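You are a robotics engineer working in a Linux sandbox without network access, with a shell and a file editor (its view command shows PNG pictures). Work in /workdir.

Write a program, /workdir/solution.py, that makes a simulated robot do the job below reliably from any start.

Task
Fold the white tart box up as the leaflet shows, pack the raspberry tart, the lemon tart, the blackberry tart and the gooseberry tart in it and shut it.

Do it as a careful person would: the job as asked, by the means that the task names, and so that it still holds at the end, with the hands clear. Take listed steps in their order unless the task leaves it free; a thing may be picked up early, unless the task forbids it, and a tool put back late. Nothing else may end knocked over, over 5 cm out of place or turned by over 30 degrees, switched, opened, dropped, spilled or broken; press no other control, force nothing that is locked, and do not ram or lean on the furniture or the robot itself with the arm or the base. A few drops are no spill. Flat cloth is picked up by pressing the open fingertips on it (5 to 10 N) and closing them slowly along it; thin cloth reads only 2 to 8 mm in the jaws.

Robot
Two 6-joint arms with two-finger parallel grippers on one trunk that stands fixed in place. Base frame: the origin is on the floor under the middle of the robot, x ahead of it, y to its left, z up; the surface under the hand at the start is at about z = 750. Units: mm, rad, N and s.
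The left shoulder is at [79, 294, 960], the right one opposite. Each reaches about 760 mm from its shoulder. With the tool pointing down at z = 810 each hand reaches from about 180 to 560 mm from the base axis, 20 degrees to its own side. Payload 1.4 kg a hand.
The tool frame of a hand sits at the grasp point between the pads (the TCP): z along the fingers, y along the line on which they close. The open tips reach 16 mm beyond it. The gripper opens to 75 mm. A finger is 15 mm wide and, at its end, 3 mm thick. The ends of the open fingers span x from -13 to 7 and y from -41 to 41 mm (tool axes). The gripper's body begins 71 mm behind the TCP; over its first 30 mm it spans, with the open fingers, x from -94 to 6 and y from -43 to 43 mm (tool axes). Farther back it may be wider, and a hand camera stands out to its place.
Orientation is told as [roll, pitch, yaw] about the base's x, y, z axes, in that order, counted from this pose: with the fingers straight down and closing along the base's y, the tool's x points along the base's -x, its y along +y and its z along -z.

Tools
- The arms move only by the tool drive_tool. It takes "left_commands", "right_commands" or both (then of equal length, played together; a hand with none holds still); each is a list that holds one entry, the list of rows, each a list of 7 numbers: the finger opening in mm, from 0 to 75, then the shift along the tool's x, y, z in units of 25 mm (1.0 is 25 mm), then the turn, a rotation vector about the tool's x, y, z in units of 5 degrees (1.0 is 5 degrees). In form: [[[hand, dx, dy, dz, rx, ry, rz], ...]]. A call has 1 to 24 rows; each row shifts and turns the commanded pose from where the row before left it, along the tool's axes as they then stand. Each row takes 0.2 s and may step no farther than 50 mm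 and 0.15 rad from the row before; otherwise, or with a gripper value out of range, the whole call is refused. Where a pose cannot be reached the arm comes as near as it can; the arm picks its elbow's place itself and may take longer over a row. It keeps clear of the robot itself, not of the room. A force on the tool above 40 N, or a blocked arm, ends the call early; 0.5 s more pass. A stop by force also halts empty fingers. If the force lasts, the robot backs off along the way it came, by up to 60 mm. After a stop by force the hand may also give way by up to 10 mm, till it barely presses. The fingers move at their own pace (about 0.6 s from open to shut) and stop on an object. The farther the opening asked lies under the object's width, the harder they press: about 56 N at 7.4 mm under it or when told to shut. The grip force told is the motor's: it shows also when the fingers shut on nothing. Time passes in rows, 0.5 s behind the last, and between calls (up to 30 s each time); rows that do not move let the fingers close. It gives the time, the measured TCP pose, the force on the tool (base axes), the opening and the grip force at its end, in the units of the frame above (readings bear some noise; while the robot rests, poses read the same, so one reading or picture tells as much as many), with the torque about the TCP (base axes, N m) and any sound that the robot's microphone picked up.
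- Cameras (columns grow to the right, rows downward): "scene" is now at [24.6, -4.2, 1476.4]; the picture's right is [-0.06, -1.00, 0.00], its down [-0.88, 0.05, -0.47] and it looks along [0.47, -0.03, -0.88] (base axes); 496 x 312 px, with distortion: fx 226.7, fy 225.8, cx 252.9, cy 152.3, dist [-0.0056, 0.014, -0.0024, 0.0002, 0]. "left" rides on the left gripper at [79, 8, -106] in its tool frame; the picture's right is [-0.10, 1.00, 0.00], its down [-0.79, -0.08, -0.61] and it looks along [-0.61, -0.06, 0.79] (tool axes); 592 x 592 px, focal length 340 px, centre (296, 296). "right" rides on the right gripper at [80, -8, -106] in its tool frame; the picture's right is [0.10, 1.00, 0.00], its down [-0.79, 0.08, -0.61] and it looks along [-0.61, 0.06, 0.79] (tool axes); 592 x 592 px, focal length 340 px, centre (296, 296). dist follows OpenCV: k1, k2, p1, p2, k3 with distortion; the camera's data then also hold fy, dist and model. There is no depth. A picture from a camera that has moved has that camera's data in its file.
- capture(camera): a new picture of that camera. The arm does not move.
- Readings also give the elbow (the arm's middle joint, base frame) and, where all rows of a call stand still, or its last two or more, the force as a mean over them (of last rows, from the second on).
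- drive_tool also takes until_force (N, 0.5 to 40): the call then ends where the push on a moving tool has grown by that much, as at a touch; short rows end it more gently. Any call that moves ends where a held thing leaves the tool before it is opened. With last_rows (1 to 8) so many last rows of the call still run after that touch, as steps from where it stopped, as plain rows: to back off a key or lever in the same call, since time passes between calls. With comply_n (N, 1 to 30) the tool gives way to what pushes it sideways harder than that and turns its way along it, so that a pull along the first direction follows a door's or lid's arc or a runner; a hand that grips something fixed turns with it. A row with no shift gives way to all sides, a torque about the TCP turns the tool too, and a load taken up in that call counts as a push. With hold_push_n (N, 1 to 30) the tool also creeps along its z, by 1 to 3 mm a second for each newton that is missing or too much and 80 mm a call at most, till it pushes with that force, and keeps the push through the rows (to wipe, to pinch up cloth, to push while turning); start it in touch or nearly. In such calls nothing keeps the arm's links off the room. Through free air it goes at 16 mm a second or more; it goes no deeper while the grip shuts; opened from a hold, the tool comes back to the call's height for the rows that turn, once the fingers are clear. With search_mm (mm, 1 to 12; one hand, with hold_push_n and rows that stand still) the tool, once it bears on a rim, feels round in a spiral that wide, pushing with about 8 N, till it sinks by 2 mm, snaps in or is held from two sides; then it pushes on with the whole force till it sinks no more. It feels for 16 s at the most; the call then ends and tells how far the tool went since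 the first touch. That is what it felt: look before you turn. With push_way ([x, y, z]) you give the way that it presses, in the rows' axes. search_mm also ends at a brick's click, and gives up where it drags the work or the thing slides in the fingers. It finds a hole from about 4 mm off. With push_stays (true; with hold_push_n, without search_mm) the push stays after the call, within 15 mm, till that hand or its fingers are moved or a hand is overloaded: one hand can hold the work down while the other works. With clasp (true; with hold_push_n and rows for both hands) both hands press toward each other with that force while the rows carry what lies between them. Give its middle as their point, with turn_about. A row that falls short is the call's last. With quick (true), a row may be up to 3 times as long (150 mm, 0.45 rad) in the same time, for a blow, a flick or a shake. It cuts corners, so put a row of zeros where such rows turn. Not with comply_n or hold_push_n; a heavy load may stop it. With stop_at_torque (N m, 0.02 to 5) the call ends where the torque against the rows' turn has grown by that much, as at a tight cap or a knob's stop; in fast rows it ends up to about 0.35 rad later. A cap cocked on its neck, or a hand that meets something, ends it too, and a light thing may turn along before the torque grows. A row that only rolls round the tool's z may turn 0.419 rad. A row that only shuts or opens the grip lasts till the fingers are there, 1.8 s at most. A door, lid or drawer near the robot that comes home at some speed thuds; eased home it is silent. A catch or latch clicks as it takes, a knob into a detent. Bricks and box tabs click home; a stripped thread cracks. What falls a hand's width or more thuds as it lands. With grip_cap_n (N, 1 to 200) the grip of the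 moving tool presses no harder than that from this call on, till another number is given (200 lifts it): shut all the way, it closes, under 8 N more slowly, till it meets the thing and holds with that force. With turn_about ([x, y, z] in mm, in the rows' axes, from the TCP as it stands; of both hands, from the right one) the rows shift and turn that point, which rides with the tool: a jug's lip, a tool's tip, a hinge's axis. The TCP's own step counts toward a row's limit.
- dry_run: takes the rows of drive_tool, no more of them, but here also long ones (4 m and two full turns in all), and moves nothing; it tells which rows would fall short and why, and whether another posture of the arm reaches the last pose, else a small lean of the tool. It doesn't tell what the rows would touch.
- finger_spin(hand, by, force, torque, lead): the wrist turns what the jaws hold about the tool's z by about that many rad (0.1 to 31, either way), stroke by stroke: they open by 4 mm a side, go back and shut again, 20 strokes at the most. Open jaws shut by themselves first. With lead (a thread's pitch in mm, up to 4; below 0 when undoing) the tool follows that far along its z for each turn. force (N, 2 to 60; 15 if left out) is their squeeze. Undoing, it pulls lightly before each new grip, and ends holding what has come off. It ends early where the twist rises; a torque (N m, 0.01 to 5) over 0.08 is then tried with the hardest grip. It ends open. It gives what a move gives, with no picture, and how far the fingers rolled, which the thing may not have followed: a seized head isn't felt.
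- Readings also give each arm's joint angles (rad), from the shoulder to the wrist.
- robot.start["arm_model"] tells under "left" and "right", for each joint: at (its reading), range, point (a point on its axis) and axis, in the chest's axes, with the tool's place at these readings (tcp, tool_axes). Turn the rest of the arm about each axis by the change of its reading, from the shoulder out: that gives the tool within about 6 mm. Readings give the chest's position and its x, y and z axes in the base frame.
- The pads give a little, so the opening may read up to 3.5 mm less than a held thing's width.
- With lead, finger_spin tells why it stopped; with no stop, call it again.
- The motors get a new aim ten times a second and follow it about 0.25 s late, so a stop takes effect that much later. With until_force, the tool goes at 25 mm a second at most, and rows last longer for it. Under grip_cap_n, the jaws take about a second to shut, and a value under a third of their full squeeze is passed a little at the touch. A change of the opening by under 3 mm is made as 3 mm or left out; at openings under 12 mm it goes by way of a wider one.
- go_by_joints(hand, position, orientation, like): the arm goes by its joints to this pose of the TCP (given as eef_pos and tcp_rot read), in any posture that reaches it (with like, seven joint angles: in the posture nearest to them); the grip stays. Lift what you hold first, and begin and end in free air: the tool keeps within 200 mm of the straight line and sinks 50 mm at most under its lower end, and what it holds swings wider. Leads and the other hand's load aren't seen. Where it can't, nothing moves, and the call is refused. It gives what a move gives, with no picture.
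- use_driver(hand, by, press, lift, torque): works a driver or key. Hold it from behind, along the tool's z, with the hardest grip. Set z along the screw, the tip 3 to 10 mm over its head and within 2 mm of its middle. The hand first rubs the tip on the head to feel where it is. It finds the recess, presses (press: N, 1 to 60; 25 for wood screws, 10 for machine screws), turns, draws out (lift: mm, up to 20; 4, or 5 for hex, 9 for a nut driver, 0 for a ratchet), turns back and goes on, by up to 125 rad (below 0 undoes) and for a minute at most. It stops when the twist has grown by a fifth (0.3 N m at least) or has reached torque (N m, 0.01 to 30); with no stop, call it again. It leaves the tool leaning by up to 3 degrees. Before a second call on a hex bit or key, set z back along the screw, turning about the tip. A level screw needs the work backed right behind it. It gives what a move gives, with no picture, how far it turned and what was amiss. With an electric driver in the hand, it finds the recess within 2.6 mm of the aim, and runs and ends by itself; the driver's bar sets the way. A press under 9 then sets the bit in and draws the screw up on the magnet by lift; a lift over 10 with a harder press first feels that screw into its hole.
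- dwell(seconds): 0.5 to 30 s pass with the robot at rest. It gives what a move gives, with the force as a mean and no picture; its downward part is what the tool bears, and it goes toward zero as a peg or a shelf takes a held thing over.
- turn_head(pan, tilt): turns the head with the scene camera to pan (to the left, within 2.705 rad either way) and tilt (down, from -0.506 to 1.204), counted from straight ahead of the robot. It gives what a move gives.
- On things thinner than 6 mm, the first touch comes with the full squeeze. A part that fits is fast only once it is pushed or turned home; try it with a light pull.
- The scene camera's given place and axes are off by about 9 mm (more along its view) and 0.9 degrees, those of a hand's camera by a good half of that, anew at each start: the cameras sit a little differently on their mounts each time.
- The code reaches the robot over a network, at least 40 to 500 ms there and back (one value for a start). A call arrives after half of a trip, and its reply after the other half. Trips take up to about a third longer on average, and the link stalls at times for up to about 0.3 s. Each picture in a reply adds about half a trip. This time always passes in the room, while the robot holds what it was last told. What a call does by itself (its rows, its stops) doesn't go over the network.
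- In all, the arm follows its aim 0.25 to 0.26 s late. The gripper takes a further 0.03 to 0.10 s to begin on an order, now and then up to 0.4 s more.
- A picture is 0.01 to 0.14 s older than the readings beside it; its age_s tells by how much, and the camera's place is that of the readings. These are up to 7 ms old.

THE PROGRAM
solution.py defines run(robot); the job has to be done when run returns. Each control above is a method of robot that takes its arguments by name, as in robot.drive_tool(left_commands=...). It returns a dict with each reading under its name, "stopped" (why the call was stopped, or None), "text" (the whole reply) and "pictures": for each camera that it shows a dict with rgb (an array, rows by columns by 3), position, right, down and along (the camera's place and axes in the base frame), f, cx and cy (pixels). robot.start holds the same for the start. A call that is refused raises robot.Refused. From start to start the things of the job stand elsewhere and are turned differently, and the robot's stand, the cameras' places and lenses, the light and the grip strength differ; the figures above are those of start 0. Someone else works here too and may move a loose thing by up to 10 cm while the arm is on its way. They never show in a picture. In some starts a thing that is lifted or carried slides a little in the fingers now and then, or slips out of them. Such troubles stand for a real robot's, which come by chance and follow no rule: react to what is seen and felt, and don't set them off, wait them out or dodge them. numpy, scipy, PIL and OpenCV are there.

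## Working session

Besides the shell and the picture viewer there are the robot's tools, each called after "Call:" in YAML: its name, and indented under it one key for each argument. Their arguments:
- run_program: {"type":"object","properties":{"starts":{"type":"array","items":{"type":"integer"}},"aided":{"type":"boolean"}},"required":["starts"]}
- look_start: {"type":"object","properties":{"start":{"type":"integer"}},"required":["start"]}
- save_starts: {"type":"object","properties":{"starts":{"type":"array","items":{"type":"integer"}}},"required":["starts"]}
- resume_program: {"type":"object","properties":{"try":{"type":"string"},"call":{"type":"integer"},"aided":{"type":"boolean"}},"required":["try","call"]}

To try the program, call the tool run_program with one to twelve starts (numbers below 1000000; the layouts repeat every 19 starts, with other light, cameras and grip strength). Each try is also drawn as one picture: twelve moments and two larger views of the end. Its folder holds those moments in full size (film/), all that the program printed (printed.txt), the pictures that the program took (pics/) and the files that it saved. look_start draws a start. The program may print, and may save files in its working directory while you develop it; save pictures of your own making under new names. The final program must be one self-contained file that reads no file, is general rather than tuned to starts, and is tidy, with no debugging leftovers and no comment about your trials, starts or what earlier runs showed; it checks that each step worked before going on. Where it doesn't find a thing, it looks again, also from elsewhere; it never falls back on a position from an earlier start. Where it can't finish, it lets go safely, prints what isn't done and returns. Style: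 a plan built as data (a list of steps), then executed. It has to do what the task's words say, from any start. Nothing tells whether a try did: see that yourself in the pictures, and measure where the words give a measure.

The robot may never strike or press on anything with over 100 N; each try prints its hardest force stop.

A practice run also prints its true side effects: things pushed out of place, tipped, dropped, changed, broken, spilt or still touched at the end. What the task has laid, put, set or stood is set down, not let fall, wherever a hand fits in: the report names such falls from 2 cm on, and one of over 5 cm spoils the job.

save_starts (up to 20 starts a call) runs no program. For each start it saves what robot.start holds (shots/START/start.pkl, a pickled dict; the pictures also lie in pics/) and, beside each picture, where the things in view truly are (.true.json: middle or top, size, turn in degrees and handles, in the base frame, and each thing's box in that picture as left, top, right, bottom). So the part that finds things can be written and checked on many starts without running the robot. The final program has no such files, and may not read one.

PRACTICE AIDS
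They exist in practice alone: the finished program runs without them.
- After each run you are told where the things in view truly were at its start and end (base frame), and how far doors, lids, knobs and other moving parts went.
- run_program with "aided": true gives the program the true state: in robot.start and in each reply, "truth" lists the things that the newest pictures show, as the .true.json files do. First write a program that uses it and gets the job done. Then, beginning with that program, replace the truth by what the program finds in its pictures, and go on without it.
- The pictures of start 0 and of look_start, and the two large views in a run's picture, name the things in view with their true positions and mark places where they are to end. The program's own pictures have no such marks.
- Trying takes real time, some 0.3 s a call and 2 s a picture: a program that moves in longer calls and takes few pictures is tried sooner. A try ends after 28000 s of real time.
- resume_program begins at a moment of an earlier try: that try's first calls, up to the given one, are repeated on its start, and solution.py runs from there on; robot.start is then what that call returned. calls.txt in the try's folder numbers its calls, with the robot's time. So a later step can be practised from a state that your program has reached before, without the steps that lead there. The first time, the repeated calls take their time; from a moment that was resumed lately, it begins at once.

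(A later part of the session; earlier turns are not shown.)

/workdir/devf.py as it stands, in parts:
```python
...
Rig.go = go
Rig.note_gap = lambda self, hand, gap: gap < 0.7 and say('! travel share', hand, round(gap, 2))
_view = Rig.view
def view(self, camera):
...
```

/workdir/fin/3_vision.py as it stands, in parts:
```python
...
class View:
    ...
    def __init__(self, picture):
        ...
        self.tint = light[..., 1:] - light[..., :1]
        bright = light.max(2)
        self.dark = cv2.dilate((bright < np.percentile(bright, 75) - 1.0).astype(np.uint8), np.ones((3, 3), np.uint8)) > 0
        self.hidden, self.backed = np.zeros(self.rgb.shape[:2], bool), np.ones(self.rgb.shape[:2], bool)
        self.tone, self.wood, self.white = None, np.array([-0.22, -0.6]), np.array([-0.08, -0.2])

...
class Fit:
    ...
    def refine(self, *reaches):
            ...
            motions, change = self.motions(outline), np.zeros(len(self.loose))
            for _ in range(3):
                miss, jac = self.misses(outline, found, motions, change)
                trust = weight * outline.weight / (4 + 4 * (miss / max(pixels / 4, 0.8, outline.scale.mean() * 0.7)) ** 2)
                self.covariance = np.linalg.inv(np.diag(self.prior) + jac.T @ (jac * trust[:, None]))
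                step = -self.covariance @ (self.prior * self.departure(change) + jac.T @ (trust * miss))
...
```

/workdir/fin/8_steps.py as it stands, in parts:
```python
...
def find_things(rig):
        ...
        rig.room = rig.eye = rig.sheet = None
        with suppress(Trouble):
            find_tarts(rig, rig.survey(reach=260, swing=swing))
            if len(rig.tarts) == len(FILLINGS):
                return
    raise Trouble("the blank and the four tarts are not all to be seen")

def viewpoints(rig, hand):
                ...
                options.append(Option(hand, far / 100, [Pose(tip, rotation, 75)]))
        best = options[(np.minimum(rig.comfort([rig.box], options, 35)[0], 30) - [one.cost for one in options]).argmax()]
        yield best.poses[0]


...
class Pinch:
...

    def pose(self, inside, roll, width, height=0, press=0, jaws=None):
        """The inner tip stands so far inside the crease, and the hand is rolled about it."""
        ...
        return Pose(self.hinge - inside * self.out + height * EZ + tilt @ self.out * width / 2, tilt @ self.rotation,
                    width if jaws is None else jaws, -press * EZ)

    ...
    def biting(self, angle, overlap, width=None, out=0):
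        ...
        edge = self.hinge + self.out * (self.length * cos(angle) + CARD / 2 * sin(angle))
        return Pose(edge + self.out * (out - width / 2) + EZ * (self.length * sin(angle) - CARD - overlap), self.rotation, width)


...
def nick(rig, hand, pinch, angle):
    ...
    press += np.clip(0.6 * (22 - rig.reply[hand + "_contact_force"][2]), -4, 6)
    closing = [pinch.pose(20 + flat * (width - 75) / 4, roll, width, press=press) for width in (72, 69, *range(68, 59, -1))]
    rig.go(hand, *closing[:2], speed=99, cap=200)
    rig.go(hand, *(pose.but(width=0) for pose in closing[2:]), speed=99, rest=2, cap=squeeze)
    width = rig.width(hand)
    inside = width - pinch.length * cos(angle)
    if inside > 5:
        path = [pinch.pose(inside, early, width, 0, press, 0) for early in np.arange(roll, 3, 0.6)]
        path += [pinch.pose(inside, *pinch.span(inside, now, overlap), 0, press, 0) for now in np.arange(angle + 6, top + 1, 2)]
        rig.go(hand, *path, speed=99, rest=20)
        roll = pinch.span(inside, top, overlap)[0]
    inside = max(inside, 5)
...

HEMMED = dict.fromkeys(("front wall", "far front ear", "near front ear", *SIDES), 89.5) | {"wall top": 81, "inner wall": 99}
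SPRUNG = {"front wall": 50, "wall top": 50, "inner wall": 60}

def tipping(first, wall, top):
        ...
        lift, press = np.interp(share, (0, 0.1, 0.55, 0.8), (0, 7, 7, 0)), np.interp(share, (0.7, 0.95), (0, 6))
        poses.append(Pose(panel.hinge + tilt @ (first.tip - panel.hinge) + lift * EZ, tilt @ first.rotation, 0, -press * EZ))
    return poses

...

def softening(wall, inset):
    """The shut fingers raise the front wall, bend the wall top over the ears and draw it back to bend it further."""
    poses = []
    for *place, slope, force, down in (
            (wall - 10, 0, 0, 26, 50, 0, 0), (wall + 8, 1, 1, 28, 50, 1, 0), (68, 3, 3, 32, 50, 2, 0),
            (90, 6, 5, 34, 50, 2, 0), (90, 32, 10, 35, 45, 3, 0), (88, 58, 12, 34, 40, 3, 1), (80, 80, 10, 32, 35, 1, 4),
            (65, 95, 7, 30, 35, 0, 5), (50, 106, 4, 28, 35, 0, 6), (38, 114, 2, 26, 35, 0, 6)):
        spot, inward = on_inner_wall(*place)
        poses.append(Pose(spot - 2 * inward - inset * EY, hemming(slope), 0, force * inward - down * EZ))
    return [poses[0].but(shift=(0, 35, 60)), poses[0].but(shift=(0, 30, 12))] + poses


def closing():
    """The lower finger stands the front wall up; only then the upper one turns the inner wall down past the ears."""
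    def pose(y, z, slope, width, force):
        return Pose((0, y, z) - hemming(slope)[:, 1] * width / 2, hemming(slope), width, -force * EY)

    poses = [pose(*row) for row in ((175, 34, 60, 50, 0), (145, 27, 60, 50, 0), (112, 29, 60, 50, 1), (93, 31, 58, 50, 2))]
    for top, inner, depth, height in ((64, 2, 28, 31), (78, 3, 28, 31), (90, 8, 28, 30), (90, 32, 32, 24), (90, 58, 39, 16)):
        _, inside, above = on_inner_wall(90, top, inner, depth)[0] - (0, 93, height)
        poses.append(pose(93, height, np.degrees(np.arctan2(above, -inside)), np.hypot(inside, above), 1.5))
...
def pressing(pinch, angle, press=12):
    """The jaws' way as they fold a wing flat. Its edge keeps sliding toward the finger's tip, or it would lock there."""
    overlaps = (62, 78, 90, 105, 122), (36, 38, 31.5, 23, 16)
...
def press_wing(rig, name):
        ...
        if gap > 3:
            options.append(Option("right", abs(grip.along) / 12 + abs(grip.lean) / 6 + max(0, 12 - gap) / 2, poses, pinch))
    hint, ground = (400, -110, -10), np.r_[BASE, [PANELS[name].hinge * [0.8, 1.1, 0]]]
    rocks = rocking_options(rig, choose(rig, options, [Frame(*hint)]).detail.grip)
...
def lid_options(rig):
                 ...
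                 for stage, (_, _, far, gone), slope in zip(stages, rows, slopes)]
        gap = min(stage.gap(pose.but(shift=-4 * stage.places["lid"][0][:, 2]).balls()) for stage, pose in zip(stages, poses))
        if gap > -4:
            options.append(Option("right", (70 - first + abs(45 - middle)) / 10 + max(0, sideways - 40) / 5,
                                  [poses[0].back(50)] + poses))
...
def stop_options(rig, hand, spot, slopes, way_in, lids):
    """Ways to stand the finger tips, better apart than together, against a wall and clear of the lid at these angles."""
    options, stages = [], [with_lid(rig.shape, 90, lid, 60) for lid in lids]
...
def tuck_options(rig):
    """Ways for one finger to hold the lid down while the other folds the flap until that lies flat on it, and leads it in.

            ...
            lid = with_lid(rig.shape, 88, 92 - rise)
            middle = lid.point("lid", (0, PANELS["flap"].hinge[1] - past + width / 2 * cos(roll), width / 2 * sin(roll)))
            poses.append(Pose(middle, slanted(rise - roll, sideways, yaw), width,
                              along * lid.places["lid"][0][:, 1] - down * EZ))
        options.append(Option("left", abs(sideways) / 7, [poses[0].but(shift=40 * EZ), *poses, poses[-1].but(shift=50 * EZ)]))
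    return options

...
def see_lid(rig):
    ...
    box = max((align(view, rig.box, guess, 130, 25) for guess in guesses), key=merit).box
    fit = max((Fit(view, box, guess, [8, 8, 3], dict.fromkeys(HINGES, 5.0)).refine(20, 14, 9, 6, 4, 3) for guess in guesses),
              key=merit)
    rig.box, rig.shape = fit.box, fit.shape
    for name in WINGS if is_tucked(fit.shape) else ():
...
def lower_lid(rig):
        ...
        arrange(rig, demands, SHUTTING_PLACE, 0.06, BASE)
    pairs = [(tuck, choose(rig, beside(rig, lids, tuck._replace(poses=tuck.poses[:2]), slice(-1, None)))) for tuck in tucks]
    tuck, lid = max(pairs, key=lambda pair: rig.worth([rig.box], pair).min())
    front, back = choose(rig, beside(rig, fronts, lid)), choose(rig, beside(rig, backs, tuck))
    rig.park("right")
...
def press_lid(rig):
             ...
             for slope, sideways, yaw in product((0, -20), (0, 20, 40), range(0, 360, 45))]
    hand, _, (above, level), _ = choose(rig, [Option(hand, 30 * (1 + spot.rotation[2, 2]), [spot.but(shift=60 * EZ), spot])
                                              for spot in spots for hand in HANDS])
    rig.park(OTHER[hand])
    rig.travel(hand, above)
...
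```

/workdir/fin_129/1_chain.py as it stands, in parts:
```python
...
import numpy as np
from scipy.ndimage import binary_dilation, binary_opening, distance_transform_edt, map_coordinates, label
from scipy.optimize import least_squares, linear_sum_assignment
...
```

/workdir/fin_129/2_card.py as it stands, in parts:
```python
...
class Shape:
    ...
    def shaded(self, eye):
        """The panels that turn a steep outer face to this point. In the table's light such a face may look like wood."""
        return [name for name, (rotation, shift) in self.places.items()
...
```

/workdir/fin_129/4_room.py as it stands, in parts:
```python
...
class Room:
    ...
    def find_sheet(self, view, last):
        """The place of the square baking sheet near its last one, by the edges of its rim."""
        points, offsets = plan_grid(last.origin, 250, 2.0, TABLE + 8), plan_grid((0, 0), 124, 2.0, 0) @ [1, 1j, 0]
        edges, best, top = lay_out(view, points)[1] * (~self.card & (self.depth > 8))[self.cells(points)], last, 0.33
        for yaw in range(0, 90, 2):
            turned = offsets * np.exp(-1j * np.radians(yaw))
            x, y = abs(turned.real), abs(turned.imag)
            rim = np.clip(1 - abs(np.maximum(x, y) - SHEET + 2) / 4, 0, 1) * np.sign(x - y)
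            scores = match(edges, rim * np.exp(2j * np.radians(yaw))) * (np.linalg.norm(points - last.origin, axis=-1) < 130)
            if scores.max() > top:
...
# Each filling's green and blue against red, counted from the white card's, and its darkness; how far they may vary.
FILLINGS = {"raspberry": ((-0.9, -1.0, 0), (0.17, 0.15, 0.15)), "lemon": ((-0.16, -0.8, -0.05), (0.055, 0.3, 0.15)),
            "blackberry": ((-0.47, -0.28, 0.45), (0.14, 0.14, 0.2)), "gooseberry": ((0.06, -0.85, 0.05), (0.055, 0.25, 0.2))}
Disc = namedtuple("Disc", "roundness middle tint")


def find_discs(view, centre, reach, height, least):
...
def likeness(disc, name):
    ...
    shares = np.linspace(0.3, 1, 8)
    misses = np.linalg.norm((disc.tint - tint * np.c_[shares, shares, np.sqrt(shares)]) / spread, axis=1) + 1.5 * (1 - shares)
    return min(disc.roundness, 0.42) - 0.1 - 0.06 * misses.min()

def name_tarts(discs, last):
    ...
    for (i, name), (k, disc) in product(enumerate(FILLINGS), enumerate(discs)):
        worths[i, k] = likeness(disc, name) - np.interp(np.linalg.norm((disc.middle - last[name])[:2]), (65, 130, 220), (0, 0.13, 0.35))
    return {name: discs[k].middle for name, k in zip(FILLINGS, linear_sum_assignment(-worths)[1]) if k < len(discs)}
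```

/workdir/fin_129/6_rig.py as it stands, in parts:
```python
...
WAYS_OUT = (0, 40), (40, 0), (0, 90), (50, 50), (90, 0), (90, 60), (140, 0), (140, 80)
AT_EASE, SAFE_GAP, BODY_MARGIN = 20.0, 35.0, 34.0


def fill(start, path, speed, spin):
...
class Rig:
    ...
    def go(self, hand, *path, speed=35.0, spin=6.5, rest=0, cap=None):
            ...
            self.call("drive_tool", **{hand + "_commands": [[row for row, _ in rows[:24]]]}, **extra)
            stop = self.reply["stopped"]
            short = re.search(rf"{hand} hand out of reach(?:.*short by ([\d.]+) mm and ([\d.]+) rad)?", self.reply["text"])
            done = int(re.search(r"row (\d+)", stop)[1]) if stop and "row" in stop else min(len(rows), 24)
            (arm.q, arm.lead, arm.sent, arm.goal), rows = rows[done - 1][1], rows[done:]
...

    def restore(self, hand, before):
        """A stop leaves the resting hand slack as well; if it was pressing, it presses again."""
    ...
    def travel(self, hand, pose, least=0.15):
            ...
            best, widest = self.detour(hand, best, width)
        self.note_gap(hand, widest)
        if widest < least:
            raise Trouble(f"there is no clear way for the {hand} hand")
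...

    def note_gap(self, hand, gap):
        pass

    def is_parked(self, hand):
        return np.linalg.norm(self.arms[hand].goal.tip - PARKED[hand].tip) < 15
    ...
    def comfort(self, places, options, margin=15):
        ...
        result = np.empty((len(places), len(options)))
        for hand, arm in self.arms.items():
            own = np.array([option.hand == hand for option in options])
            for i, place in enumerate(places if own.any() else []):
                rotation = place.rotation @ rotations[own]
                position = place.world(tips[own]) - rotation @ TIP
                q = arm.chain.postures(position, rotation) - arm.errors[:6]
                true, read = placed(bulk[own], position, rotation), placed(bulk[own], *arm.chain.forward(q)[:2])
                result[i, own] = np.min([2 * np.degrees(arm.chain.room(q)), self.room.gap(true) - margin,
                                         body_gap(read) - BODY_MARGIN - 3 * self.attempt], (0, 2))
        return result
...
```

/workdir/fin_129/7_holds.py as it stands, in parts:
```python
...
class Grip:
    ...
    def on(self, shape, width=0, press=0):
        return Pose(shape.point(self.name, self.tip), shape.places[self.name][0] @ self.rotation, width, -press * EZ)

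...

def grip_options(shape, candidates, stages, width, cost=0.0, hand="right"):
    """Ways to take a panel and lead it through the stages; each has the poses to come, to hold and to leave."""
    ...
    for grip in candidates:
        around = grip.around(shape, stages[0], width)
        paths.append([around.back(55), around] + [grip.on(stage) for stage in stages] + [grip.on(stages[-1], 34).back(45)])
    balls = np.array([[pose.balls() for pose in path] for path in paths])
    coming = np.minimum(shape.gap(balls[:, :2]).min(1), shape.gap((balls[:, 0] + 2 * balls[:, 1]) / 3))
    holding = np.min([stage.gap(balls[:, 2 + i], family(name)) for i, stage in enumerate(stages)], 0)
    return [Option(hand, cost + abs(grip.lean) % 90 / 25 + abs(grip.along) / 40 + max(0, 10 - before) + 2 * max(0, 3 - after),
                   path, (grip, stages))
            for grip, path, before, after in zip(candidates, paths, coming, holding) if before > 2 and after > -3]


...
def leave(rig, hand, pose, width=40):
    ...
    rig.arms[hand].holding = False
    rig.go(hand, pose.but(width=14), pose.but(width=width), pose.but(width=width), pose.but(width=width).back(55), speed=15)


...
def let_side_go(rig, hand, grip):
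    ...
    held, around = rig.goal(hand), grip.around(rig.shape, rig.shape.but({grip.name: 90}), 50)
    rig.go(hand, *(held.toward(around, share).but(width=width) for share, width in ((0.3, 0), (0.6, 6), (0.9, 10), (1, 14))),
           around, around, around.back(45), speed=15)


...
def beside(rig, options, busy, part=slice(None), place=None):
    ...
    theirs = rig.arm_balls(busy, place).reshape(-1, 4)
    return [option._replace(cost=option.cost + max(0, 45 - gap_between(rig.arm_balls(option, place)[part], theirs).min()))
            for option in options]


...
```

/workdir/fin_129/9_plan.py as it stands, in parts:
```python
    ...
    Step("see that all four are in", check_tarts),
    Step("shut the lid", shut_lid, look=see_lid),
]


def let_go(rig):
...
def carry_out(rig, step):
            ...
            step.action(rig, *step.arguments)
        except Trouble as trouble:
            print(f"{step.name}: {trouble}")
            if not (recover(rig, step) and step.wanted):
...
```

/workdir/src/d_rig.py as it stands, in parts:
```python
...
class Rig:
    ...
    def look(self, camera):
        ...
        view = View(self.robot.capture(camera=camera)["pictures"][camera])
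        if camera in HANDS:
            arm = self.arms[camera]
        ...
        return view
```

```bash
cd /workdir; cp -r fin fin_130pre; cat > e130.py <<'EOF'
from ed import *
rep('''"""The panels that turn a steep outer face to this point. In the table's light such a face may look like wood."""''',
    '''"""The panels that turn a steep outer face to this point. In the table's light that may look like wood."""''')
rep('''        bright = light.max(2)
        self.dark = cv2.dilate((bright < np.percentile(bright, 75) - 1.0).astype(np.uint8), np.ones((3, 3), np.uint8)) > 0
''','''        bright = light.max(2)
        self.dark = binary_dilation(bright < np.percentile(bright, 75) - 1.0, np.ones((3, 3), bool))
''')
rep('''            for _ in range(3):
                miss, jac = self.misses(outline, found, motions, change)
                trust = weight * outline.weight / (4 + 4 * (miss / max(pixels / 4, 0.8, outline.scale.mean() * 0.7)) ** 2)
''','''            tolerance = max(pixels / 4, 0.8, outline.scale.mean() * 0.7)
            for _ in range(3):
                miss, jac = self.misses(outline, found, motions, change)
                trust = weight * outline.weight / (4 + 4 * (miss / tolerance) ** 2)
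''')
rep('''        points, offsets = plan_grid(last.origin, 250, 2.0, TABLE + 8), plan_grid((0, 0), 124, 2.0, 0) @ [1, 1j, 0]
        edges, best, top = lay_out(view, points)[1] * (~self.card & (self.depth > 8))[self.cells(points)], last, 0.33
''','''        points, offsets = plan_grid(last.origin, 250, 2.0, TABLE + 8), plan_grid((0, 0), 124, 2.0, 0) @ [1, 1j, 0]
        edges = lay_out(view, points)[1] * (~self.card & (self.depth > 8))[self.cells(points)]
        near, best, top = np.linalg.norm(points - last.origin, axis=-1) < 130, last, 0.33
''')
rep('''np.radians(yaw))) * (np.linalg.norm(points - last.origin, axis=-1) < 130)''','''np.radians(yaw))) * near''')
rep('''FILLINGS = {"raspberry": ((-0.9, -1.0, 0), (0.17, 0.15, 0.15)), "lemon": ((-0.16, -0.8, -0.05), (0.055, 0.3, 0.15)),
            "blackberry": ((-0.47, -0.28, 0.45), (0.14, 0.14, 0.2)), "gooseberry": ((0.06, -0.85, 0.05), (0.055, 0.25, 0.2))}
''','''FILLINGS = {"raspberry": ((-0.9, -1.0, 0), (0.17, 0.15, 0.15)),
            "lemon": ((-0.16, -0.8, -0.05), (0.055, 0.3, 0.15)),
            "blackberry": ((-0.47, -0.28, 0.45), (0.14, 0.14, 0.2)),
            "gooseberry": ((0.06, -0.85, 0.05), (0.055, 0.25, 0.2))}
''')
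rep('''    misses = np.linalg.norm((disc.tint - tint * np.c_[shares, shares, np.sqrt(shares)]) / spread, axis=1) + 1.5 * (1 - shares)
''','''    faded = tint * np.c_[shares, shares, np.sqrt(shares)]
    misses = np.linalg.norm((disc.tint - faded) / spread, axis=1) + 1.5 * (1 - shares)
''')
rep('''        worths[i, k] = likeness(disc, name) - np.interp(np.linalg.norm((disc.middle - last[name])[:2]), (65, 130, 220), (0, 0.13, 0.35))
''','''        moved = np.linalg.norm((disc.middle - last[name])[:2])
        worths[i, k] = likeness(disc, name) - np.interp(moved, (65, 130, 220), (0, 0.13, 0.35))
''')
rep('''            stop = self.reply["stopped"]
            short = re.search(rf"{hand} hand out of reach(?:.*short by ([\\d.]+) mm and ([\\d.]+) rad)?", self.reply["text"])
''','''            stop, short = self.reply["stopped"], re.search(hand + OUT_OF_REACH, self.reply["text"])
''')
rep('''AT_EASE, SAFE_GAP, BODY_MARGIN = 20.0, 35.0, 34.0
''','''AT_EASE, SAFE_GAP, BODY_MARGIN = 20.0, 35.0, 34.0
OUT_OF_REACH = r" hand out of reach(?:.*short by ([\\d.]+) mm and ([\\d.]+) rad)?"
''')
rep('''                with suppress(Trouble):
                    self.call("go_by_joints", hand=hand, position=list(self.reply[hand + "_eef_pos"]),
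                              orientation=list(self.reply[hand + "_tcp_rot"]), like=list(self.reply[hand + "_joint angles"]))
                arm.take_over(self.reply, arm.goal.width)
''','''                self.stay(hand)
''')
rep('''    def restore(self, hand, before):''','''    def stay(self, hand):
        """Makes the place that a hand has got to its command."""
        position, turns, joints = (list(self.reply[hand + key]) for key in ("_eef_pos", "_tcp_rot", "_joint angles"))
        with suppress(Trouble):
            self.call("go_by_joints", hand=hand, position=position, orientation=turns, like=joints)
        self.arms[hand].take_over(self.reply, self.arms[hand].goal.width)

    def restore(self, hand, before):''')
rep('''        for hand, arm in self.arms.items():
            if hand == camera:
                view.pose = arm.camera_on(*arm.true_pose(self.joints(hand)), arm.errors)
                view.hide(arm.balls(self.joints(hand), self.width(hand))[:22] + [0, 0, 0, 1.5])
                view.hide(np.r_[self.arms[hand].true_pose(self.joints(hand))[0], 0.8 * self.width(hand) * arm.holding][None])
                view.hidden[450:] = True
                self.last_views[hand] = copy(view)
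        if camera == "scene" and self.eye:
''','''        if camera in HANDS:
            arm, q, width = self.arms[camera], self.joints(camera), self.width(camera)
            position, rotation = arm.true_pose(q)
            view.pose = arm.camera_on(position, rotation, arm.errors)
            view.hide(np.r_[arm.balls(q, width)[:22] + [0, 0, 0, 1.5], [np.r_[position, 0.8 * width * arm.holding]]])
            view.hidden[450:] = True
            self.last_views[camera] = copy(view)
        elif self.eye:
''')
rep('''        self.note_gap(hand, widest)
''','')
rep('''    def note_gap(self, hand, gap):
        pass

''','')
rep('''        around = grip.around(shape, stages[0], width)
        paths.append([around.back(55), around] + [grip.on(stage) for stage in stages] + [grip.on(stages[-1], 34).back(45)])
''','''        around, held = grip.around(shape, stages[0], width), [grip.on(stage) for stage in stages]
        paths.append([around.back(55), around, *held, held[-1].but(width=34).back(45)])
''')
rep('''    return [Option(hand, cost + abs(grip.lean) % 90 / 25 + abs(grip.along) / 40 + max(0, 10 - before) + 2 * max(0, 3 - after),
                   path, (grip, stages))
            for grip, path, before, after in zip(candidates, paths, coming, holding) if before > 2 and after > -3]
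''','''    costs = cost + np.maximum(0, 10 - coming) + 2 * np.maximum(0, 3 - holding)
    return [Option("right", tight + abs(grip.lean) % 90 / 25 + abs(grip.along) / 40, path, (grip, stages))
            for grip, path, tight, fits in zip(candidates, paths, costs, (coming > 2) & (holding > -3)) if fits]
''')
rep('''stages, width, cost=0.0, hand="right"):''','''stages, width, cost=0.0):''')
rep('''    rig.go(hand, pose.but(width=14), pose.but(width=width), pose.but(width=width), pose.but(width=width).back(55), speed=15)
''','''    wide = pose.but(width=width)
    rig.go(hand, pose.but(width=14), wide, wide, wide.back(55), speed=15)
''')
rep('''    rig.go(hand, *(held.toward(around, share).but(width=width) for share, width in ((0.3, 0), (0.6, 6), (0.9, 10), (1, 14))),
           around, around, around.back(45), speed=15)
''','''    opening = [held.toward(around, share).but(width=width) for share, width in ((0.3, 0), (0.6, 6), (0.9, 10), (1, 14))]
    rig.go(hand, *opening, around, around, around.back(45), speed=15)
''')
rep('''    return [option._replace(cost=option.cost + max(0, 45 - gap_between(rig.arm_balls(option, place)[part], theirs).min()))
            for option in options]
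''','''    gaps = [gap_between(rig.arm_balls(option, place)[part], theirs).min() for option in options]
    return [option._replace(cost=option.cost + max(0, 45 - gap)) for option, gap in zip(options, gaps)]
''')
rep('''        best = options[(np.minimum(rig.comfort([rig.box], options, 35)[0], 30) - [one.cost for one in options]).argmax()]
        yield best.poses[0]
''','''        worths = np.minimum(rig.comfort([rig.box], options, 35)[0], 30) - [option.cost for option in options]
        yield options[worths.argmax()].poses[0]
''')
rep('''        return Pose(edge + self.out * (out - width / 2) + EZ * (self.length * sin(angle) - CARD - overlap), self.rotation, width)
''','''        height = self.length * sin(angle) - CARD - overlap
        return Pose(edge + self.out * (out - width / 2) + EZ * height, self.rotation, width)
''')
rep('''    closing = [pinch.pose(20 + flat * (width - 75) / 4, roll, width, press=press) for width in (72, 69, *range(68, 59, -1))]
    rig.go(hand, *closing[:2], speed=99, cap=200)
    rig.go(hand, *(pose.but(width=0) for pose in closing[2:]), speed=99, rest=2, cap=squeeze)
''','''    shutting = [pinch.pose(20 + flat * (width - 75) / 4, roll, width, 0, press) for width in (72, *range(69, 59, -1))]
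    rig.go(hand, *shutting[:2], speed=99, cap=200)
    rig.go(hand, *(pose.but(width=0) for pose in shutting[2:]), speed=99, rest=2, cap=squeeze)
''')
rep('''        path = [pinch.pose(inside, early, width, 0, press, 0) for early in np.arange(roll, 3, 0.6)]
        path += [pinch.pose(inside, *pinch.span(inside, now, overlap), 0, press, 0) for now in np.arange(angle + 6, top + 1, 2)]
        rig.go(hand, *path, speed=99, rest=20)
''','''        spans = [(early, width) for early in np.arange(roll, 3, 0.6)]
        spans += [pinch.span(inside, now, overlap) for now in np.arange(angle + 6, top + 1, 2)]
        rig.go(hand, *(pinch.pose(inside, *span, press=press).but(width=0) for span in spans), speed=99, rest=20)
''')
rep('''height=0, press=0, jaws=None):''','''height=0, press=0):''')
rep('''                    width if jaws is None else jaws, -press * EZ)''','''                    width, -press * EZ)''')
rep('''HEMMED = dict.fromkeys(("front wall", "far front ear", "near front ear", *SIDES), 89.5) | {"wall top": 81, "inner wall": 99}
''','''HEMMED = {"wall top": 81, "inner wall": 99, **dict.fromkeys(("front wall", "far front ear", "near front ear"), 89.5),
          **dict.fromkeys(SIDES, 89.5)}
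''')
rep('''        poses.append(Pose(panel.hinge + tilt @ (first.tip - panel.hinge) + lift * EZ, tilt @ first.rotation, 0, -press * EZ))
''','''        tip = panel.hinge + tilt @ (first.tip - panel.hinge) + lift * EZ
        poses.append(Pose(tip, tilt @ first.rotation, 0, -press * EZ))
''')
redef('def softening','''
def softening(wall, inset):
    """The shut fingers raise the front wall, bend the wall top over the ears and draw it back to bend it further.

    Each row has the three creases' angles, the spot on the inner wall, the hand's slope and its pushes in and down.
    """
    rows = ((wall - 10, 0, 0, 26, 50, 0, 0), (wall + 8, 1, 1, 28, 50, 1, 0), (68, 3, 3, 32, 50, 2, 0),
            (90, 6, 5, 34, 50, 2, 0), (90, 32, 10, 35, 45, 3, 0), (88, 58, 12, 34, 40, 3, 1),
            (80, 80, 10, 32, 35, 1, 4), (65, 95, 7, 30, 35, 0, 5), (50, 106, 4, 28, 35, 0, 6),
            (38, 114, 2, 26, 35, 0, 6))
    poses = []
    for *place, slope, force, down in rows:
        spot, inward = on_inner_wall(*place)
        poses.append(Pose(spot - 2 * inward - inset * EY, hemming(slope), 0, force * inward - down * EZ))
    return [poses[0].but(shift=(0, 35, 60)), poses[0].but(shift=(0, 30, 12))] + poses
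''')
rep('''    poses = [pose(*row) for row in ((175, 34, 60, 50, 0), (145, 27, 60, 50, 0), (112, 29, 60, 50, 1), (93, 31, 58, 50, 2))]
    for top, inner, depth, height in ((64, 2, 28, 31), (78, 3, 28, 31), (90, 8, 28, 30), (90, 32, 32, 24), (90, 58, 39, 16)):
''','''    standing = (175, 34, 60, 50, 0), (145, 27, 60, 50, 0), (112, 29, 60, 50, 1), (93, 31, 58, 50, 2)
    turning = (64, 2, 28, 31), (78, 3, 28, 31), (90, 8, 28, 30), (90, 32, 32, 24), (90, 58, 39, 16)
    poses = [pose(*row) for row in standing]
    for top, inner, depth, height in turning:
''')
rep('''Its edge keeps sliding toward the finger's tip, or it would lock there."""''','''Its edge keeps sliding toward the finger's tip, lest it lock."""''')
rep('''            options.append(Option("right", abs(grip.along) / 12 + abs(grip.lean) / 6 + max(0, 12 - gap) / 2, poses, pinch))
''','''            cost = abs(grip.along) / 12 + abs(grip.lean) / 6 + max(0, 12 - gap) / 2
            options.append(Option("right", cost, poses, pinch))
''')
rep('''        gap = min(stage.gap(pose.but(shift=-4 * stage.places["lid"][0][:, 2]).balls()) for stage, pose in zip(stages, poses))
''','''        gap = min(stage.gap(pose.but(shift=-4 * stage.places["lid"][0][:, 2]).balls())
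                  for stage, pose in zip(stages, poses))
''')
rep('''"""Ways to stand the finger tips, better apart than together, against a wall and clear of the lid at these angles."""''',
    '''"""Ways to stand the finger tips, if possible apart, against a wall and clear of the lid at these angles."""''')
rep('''"""Ways for one finger to hold the lid down while the other folds the flap until that lies flat on it, and leads it in.''',
    '''"""Ways for one finger to hold the lid down while the other folds the flap till it lies flat on it and leads it in.''')
rep('''            middle = lid.point("lid", (0, PANELS["flap"].hinge[1] - past + width / 2 * cos(roll), width / 2 * sin(roll)))
''','''            front_tip = np.array([0, PANELS["flap"].hinge[1] - past, 0])
            middle = lid.point("lid", front_tip + width / 2 * (cos(roll) * EY + sin(roll) * EZ))
''')
rep('''        options.append(Option("left", abs(sideways) / 7, [poses[0].but(shift=40 * EZ), *poses, poses[-1].but(shift=50 * EZ)]))
''','''        path = [poses[0].but(shift=40 * EZ), *poses, poses[-1].but(shift=50 * EZ)]
        options.append(Option("left", abs(sideways) / 7, path))
''')
rep('''    fit = max((Fit(view, box, guess, [8, 8, 3], dict.fromkeys(HINGES, 5.0)).refine(20, 14, 9, 6, 4, 3) for guess in guesses),
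              key=merit)
''','''    fits = [Fit(view, box, guess, [8, 8, 3], dict.fromkeys(HINGES, 5.0)) for guess in guesses]
    fit = max((fit.refine(20, 14, 9, 6, 4, 3) for fit in fits), key=merit)
''')
rep('''    pairs = [(tuck, choose(rig, beside(rig, lids, tuck._replace(poses=tuck.poses[:2]), slice(-1, None)))) for tuck in tucks]
    tuck, lid = max(pairs, key=lambda pair: rig.worth([rig.box], pair).min())
''','''    partners = [choose(rig, beside(rig, lids, tuck._replace(poses=tuck.poses[:2]), slice(-1, None))) for tuck in tucks]
    tuck, lid = max(zip(tucks, partners), key=lambda pair: rig.worth([rig.box], pair).min())
''')
rep('''    hand, _, (above, level), _ = choose(rig, [Option(hand, 30 * (1 + spot.rotation[2, 2]), [spot.but(shift=60 * EZ), spot])
                                              for spot in spots for hand in HANDS])
''','''    options = [Option(hand, 30 * (1 + spot.rotation[2, 2]), [spot.but(shift=60 * EZ), spot])
               for spot in spots for hand in HANDS]
    hand, _, (above, level), _ = choose(rig, options)
''')
rep('''        except Trouble as trouble:
            print(f"{step.name}: {trouble}")''','''        except SETBACKS as trouble:
            print(f"{step.name}: {trouble}")''')
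rep('''    with suppress(Trouble):
        if step.look:''','''    with suppress(*SETBACKS):
        if step.look:''')
rep('''    Step("shut the lid", shut_lid, look=see_lid),
]
''','''    Step("shut the lid", shut_lid, look=see_lid),
]
SETBACKS = Trouble, ValueError  # A search that has nothing to choose from raises the latter.
''')
rep("distance_transform_edt, map_coordinates, label","distance_transform_edt, label, map_coordinates")
s=open('devf.py').read().replace("Rig.note_gap = lambda self, hand, gap: gap < 0.7 and say('! travel share', hand, round(gap, 2))\n","")
open('devf.py','w').write(s)
s=open('fin/4_room.py').read(); open('fin/4_room.py','w').write("# ---------------------------------------------------------------- the table and the things on it\n\n"+s)
EOF
python3 e130.py && python3 b.py tries=99 && grep -n '.\{121,\}' fin/*.py | cut -c1-150; grep -n "jaws=\|hand=" fin/*.py | cut -c1-140; for st in 2 4 6 12; do Q=1 timeout 250 python3 dry.py 129/60 $st $((st+1)) 2>&1 | tail -2 | cut -c1-150; done
```

```text
fin/6_rig.py:116:            self.call("go_by_joints", hand=hand, position=position, orientation=turns, like=joints)
fin/7_holds.py:168:        options += [option._replace(hand="left", cost=option.cost + 6) for option in options]
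2 !! The box is folded, packed and shut.
 cpu 3
4 !! The box is folded, packed and shut.
 cpu 5
6 !! The box is folded, packed and shut.
 cpu 2
12 !! The box is folded, packed and shut.
 cpu 2
```

```bash
cd /workdir; cp -r fin fin_130
sed -i 's/from ld import \*/from ld import */' t_see2.py; python3 t_see2.py 129/76 | head -3
```

```text
129/76 544 4 [87. 92.] 92 [95, 95] true [87. 91.] 89 [-7. -5. -1.] 
129/76 551 4 [87. 92.] 92 [95, 95] true [87. 91.] 89 [-8. -5. -1.] 
129/76 572 4 [89. 84.] 100 [95, 95] true [88. 95.] 84 [-17.  -6.   1.] 
Traceback (most recent call last):
  File "/workdir/t_see2.py", line 18, in <module>
    print(run,r['n'],len(rig.packed),np.round(g),round(rig.shape['flap']),[round(rig.shape[k]) for k in WINGS],'true',np.round(t),round(ts['flap']),np.round(rig.box.values-tb.values),'BAD'*int(abs(g.sum()-t.sum())>14),flush=True)
    ~~~~~^^^^^^^^^^^^^^^^^^^^^^^^^^^^^^^^^^^^^^^^^^^^^^^^^^^^^^^^^^^^^^^^^^^^^^^^^^^^^^^^^^^^^^^^^^^^^^^^^^^^^^^^^^^^^^^^^^^^^^^^^^^^^^^^^^^^^^^^^^^^^^^^^^^^^^^^^^^^^^^^^^^^^^^^^^^^^^^^^^^^^^^^^^^^^^^^^^^^^^^^^^^^^^^^^^^^^^^^^^^^
BrokenPipeError: [Errno 32] Broken pipe
Exception ignored on flushing sys.stdout:
BrokenPipeError: [Errno 32] Broken pipe
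```

Call:
run_program:
  starts: [99,101,104,106,108,109,111,95,96,100,105,112]
  aided: true

```text
start 99: the program ran to its end; ended at 1851 s after 687 calls; force stops 0; side effects: none; picture: runs/130_start99/film.png
truly, at the start (base frame, mm): white tart box middle [391.0, -58.0, 751.0], turned -170.0 degrees; raspberry tart middle [521.0, 241.0, 763.0], turned 82.0 degrees; white tart box inside top [391.0, -60.0, 753.0], turned -170.0 degrees; lemon tart middle [533.0, 326.0, 763.0], turned 82.0 degrees; blackberry tart middle [436.0, 253.0, 763.0], turned 82.0 degrees; gooseberry tart middle [447.0, 338.0, 763.0], turned 82.0 degrees; white tart box right front ear middle [261.0, 38.0, 751.0], turned to -0.0 degrees (shut 90.0, open 0.0); white tart box right side middle [282.0, -77.0, 751.0], turned to 0.0 degrees (shut 90.0, open 0.0); white tart box front wall middle [371.0, 57.0, 751.0], turned to -0.0 degrees (shut 90.0, open 0.0); white tart box wall top middle [366.0, 84.0, 751.0], turned to -0.0 degrees (shut 90.0, open 0.0); white tart box inner wall middle [361.0, 111.0, 751.0], turned to 0.0 degrees (shut 90.0, open 0.0); white tart box right back ear middle [302.0, -191.0, 751.0], turned to 0.0 degrees (shut 90.0, open 0.0); white tart box back wall middle [411.0, -172.0, 751.0], turned to -0.0 degrees (shut 90.0, open 0.0); white tart box left front ear middle [480.0, 77.0, 751.0], turned to -0.0 degrees (shut 90.0, open 0.0); white tart box left side middle [500.0, -38.0, 751.0], turned to 0.0 degrees (shut 90.0, open 0.0); white tart box left back ear middle [521.0, -152.0, 751.0], turned to 0.0 degrees (shut 90.0, open 0.0)
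truly, at the end (base frame, mm): white tart box middle [405.0, -144.0, 751.0], turned 170.0 degrees; raspberry tart middle [433.0, -186.0, 762.0], turned 83.0 degrees; white tart box inside top [404.0, -146.0, 753.0], turned 170.0 degrees; lemon tart middle [366.0, -181.0, 762.0], turned 83.0 degrees; blackberry tart middle [444.0, -114.0, 762.0], turned 68.0 degrees; gooseberry tart middle [376.0, -109.0, 762.0], turned -23.0 degrees; white tart box right back ear middle [331.0, -221.0, 776.0], turned to 89.5 degrees (shut 90.0, open 0.0); white tart box back wall middle [389.0, -235.0, 776.0], turned to 87.6 degrees (shut 90.0, open 0.0); white tart box left back ear middle [447.0, -241.0, 776.0], turned to 89.5 degrees (shut 90.0, open 0.0); small baking sheet middle [484.0, 290.0, 755.0], turned 82.0 degrees; white tart box right lid wing middle [326.0, -135.0, 778.0], turned to 97.8 degrees (shut 90.0, open 0.0); white tart box right side middle [320.0, -129.0, 776.0], turned to 90.5 degrees (shut 90.0, open 0.0); white tart box lid middle [404.0, -151.0, 797.0], turned to 94.4 degrees (shut 90.0, open 0.0); white tart box left lid wing middle [482.0, -162.0, 779.0], turned to 99.4 degrees (shut 90.0, open 0.0); white tart box left side middle [490.0, -159.0, 776.0], turned to 90.6 degrees (shut 90.0, open 0.0); white tart box wall top middle [420.0, -57.0, 801.0], turned to 81.0 degrees (shut 90.0, open 0.0)
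truly, parts that move: white tart box right front ear turns from 90 (shut) to 0 (open) degrees: -0 at the start, -27.8 to 138.1 on the way, 89.6 at the end; white tart box right side turns from 90 (shut) to 0 (open) degrees: 0 at the start, 0 to 148 on the way, 90.5 at the end; white tart box front wall turns from 90 (shut) to 0 (open) degrees: -0 at the start, -1.8 to 90.5 on the way, 89.5 at the end; white tart box wall top turns from 90 (shut) to 0 (open) degrees: -0 at the start, -0.2 to 105.1 on the way, 81 at the end; white tart box inner wall turns from 90 (shut) to 0 (open) degrees: 0 at the start, 0 to 108.9 on the way, 98.3 at the end; white tart box right back ear turns from 90 (shut) to 0 (open) degrees: 0 at the start, -27.8 to 149.1 on the way, 89.5 at the end; white tart box back wall turns from 90 (shut) to 0 (open) degrees: -0 at the start, -3.2 to 90.6 on the way, 87.6 at the end; white tart box left front ear turns from 90 (shut) to 0 (open) degrees: -0 at the start, -40 to 139.9 on the way, 89.6 at the end
stand the other side up: the side wall does not stay up
The box is folded, packed and shut.

start 101: the program ran to its end; ended at 1511 s after 555 calls; force stops 0; side effects: none; picture: runs/130_start101/film.png
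truly, at the start (base frame, mm): white tart box middle [445.0, -288.0, 751.0], turned 155.0 degrees; raspberry tart middle [396.0, 62.0, 763.0], turned -78.0 degrees; white tart box inside top [444.0, -290.0, 753.0], turned 155.0 degrees; lemon tart middle [414.0, -23.0, 763.0], turned -78.0 degrees; blackberry tart middle [480.0, 79.0, 763.0], turned -78.0 degrees; gooseberry tart middle [498.0, -5.0, 763.0], turned -78.0 degrees; white tart box right side middle [344.0, -241.0, 751.0], turned to 0.0 degrees (shut 90.0, open 0.0); white tart box right back ear middle [295.0, -346.0, 751.0], turned to 0.0 degrees (shut 90.0, open 0.0); white tart box right front ear middle [394.0, -135.0, 751.0], turned to -0.0 degrees (shut 90.0, open 0.0); white tart box back wall middle [396.0, -394.0, 751.0], turned to -0.0 degrees (shut 90.0, open 0.0); white tart box front wall middle [494.0, -183.0, 751.0], turned to -0.0 degrees (shut 90.0, open 0.0); white tart box wall top middle [506.0, -157.0, 751.0], turned to -0.0 degrees (shut 90.0, open 0.0); white tart box right lid wing middle [256.0, -454.0, 751.0], turned to 0.0 degrees (shut 90.0, open 0.0); white tart box inner wall middle [517.0, -133.0, 751.0], turned to 0.0 degrees (shut 90.0, open 0.0); white tart box lid middle [349.0, -494.0, 751.0], turned to 0.0 degrees (shut 90.0, open 0.0); white tart box left side middle [546.0, -335.0, 751.0], turned to 0.0 degrees (shut 90.0, open 0.0)
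truly, at the end (base frame, mm): white tart box middle [402.0, -217.0, 751.0], turned 171.0 degrees; raspberry tart middle [421.0, -253.0, 762.0], turned -77.0 degrees; white tart box inside top [401.0, -218.0, 753.0], turned 171.0 degrees; lemon tart middle [362.0, -249.0, 762.0], turned -78.0 degrees; blackberry tart middle [434.0, -189.0, 762.0], turned -94.0 degrees; gooseberry tart middle [375.0, -184.0, 762.0], turned -93.0 degrees; white tart box right back ear middle [329.0, -295.0, 776.0], turned to 89.6 degrees (shut 90.0, open 0.0); white tart box back wall middle [387.0, -308.0, 776.0], turned to 87.6 degrees (shut 90.0, open 0.0); white tart box right lid wing middle [322.0, -209.0, 778.0], turned to 97.6 degrees (shut 90.0, open 0.0); white tart box right side middle [316.0, -203.0, 776.0], turned to 89.6 degrees (shut 90.0, open 0.0); white tart box lid middle [400.0, -224.0, 797.0], turned to 94.6 degrees (shut 90.0, open 0.0); white tart box left back ear middle [446.0, -313.0, 776.0], turned to 89.5 degrees (shut 90.0, open 0.0); white tart box left lid wing middle [479.0, -234.0, 778.0], turned to 98.4 degrees (shut 90.0, open 0.0); white tart box left side middle [487.0, -230.0, 776.0], turned to 90.4 degrees (shut 90.0, open 0.0); white tart box right front ear middle [359.0, -120.0, 776.0], turned to 89.6 degrees (shut 90.0, open 0.0); white tart box wall top middle [415.0, -129.0, 801.0], turned to 86.1 degrees (shut 90.0, open 0.0)
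truly, parts that move: white tart box right side turns from 90 (shut) to 0 (open) degrees: 0 at the start, 0 to 148.4 on the way, 89.6 at the end; white tart box right back ear turns from 90 (shut) to 0 (open) degrees: 0 at the start, -28.9 to 148.8 on the way, 89.6 at the end; white tart box right front ear turns from 90 (shut) to 0 (open) degrees: -0 at the start, -28.4 to 137.9 on the way, 89.6 at the end; white tart box back wall turns from 90 (shut) to 0 (open) degrees: -0 at the start, -2.1 to 90.7 on the way, 87.6 at the end; white tart box front wall turns from 90 (shut) to 0 (open) degrees: -0 at the start, -1.3 to 90.6 on the way, 89.4 at the end; white tart box wall top turns from 90 (shut) to 0 (open) degrees: -0 at the start, -0.2 to 117.8 on the way, 86.1 at the end; white tart box right lid wing turns from 90 (shut) to 0 (open) degrees: 0 at the start, 0 to 168 on the way, 97.6 at the end; white tart box inner wall turns from 90 (shut) to 0 (open) degrees: 0 at the start, 0 to 110.6 on the way, 93 at the end
The box is folded, packed and shut.

start 104: the program ran to its end; ended at 1510 s after 545 calls; force stops 0; side effects: none; picture: runs/130_start104/film.png
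truly, at the start (base frame, mm): white tart box middle [456.0, -169.0, 751.0], turned -167.0 degrees; raspberry tart middle [505.0, 133.0, 763.0], turned 88.0 degrees; lemon tart middle [508.0, 219.0, 763.0], turned 88.0 degrees; blackberry tart middle [419.0, 136.0, 763.0], turned 88.0 degrees; gooseberry tart middle [422.0, 222.0, 763.0], turned 88.0 degrees; white tart box right front ear middle [321.0, -80.0, 751.0], turned to -0.0 degrees (shut 90.0, open 0.0); white tart box right side middle [348.0, -195.0, 751.0], turned to 0.0 degrees (shut 90.0, open 0.0); white tart box front wall middle [429.0, -56.0, 751.0], turned to -0.0 degrees (shut 90.0, open 0.0); white tart box wall top middle [423.0, -29.0, 751.0], turned to -0.0 degrees (shut 90.0, open 0.0); white tart box inner wall middle [417.0, -2.0, 751.0], turned to 0.0 degrees (shut 90.0, open 0.0); white tart box left front ear middle [537.0, -29.0, 751.0], turned to -0.0 degrees (shut 90.0, open 0.0); white tart box right back ear middle [374.0, -307.0, 751.0], turned to 0.0 degrees (shut 90.0, open 0.0); white tart box left side middle [564.0, -144.0, 751.0], turned to 0.0 degrees (shut 90.0, open 0.0); white tart box back wall middle [482.0, -282.0, 751.0], turned to -0.0 degrees (shut 90.0, open 0.0); small baking sheet middle [463.0, 177.0, 755.0], turned 88.0 degrees; white tart box left back ear middle [590.0, -257.0, 751.0], turned to 0.0 degrees (shut 90.0, open 0.0)
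truly, at the end (base frame, mm): white tart box middle [343.0, -78.0, 751.0], turned -174.0 degrees; raspberry tart middle [381.0, -111.0, 762.0], turned 88.0 degrees; white tart box inside top [343.0, -79.0, 753.0], turned -174.0 degrees; lemon tart middle [310.0, -114.0, 762.0], turned 86.0 degrees; blackberry tart middle [370.0, -43.0, 762.0], turned 89.0 degrees; gooseberry tart middle [304.0, -52.0, 762.0], turned 103.0 degrees; white tart box right back ear middle [294.0, -172.0, 776.0], turned to 89.4 degrees (shut 90.0, open 0.0); white tart box back wall middle [353.0, -170.0, 776.0], turned to 87.5 degrees (shut 90.0, open 0.0); small baking sheet middle [461.0, 188.0, 755.0], turned 88.0 degrees; white tart box left back ear middle [411.0, -160.0, 776.0], turned to 89.5 degrees (shut 90.0, open 0.0); white tart box right lid wing middle [265.0, -90.0, 780.0], turned to 98.3 degrees (shut 90.0, open 0.0); white tart box right side middle [257.0, -87.0, 776.0], turned to 90.1 degrees (shut 90.0, open 0.0); white tart box lid middle [344.0, -85.0, 799.0], turned to 93.4 degrees (shut 90.0, open 0.0); white tart box wall top middle [334.0, 10.0, 801.0], turned to 80.6 degrees (shut 90.0, open 0.0); white tart box front wall middle [334.0, 14.0, 776.0], turned to 89.5 degrees (shut 90.0, open 0.0); white tart box right front ear middle [277.0, 4.0, 776.0], turned to 89.6 degrees (shut 90.0, open 0.0)
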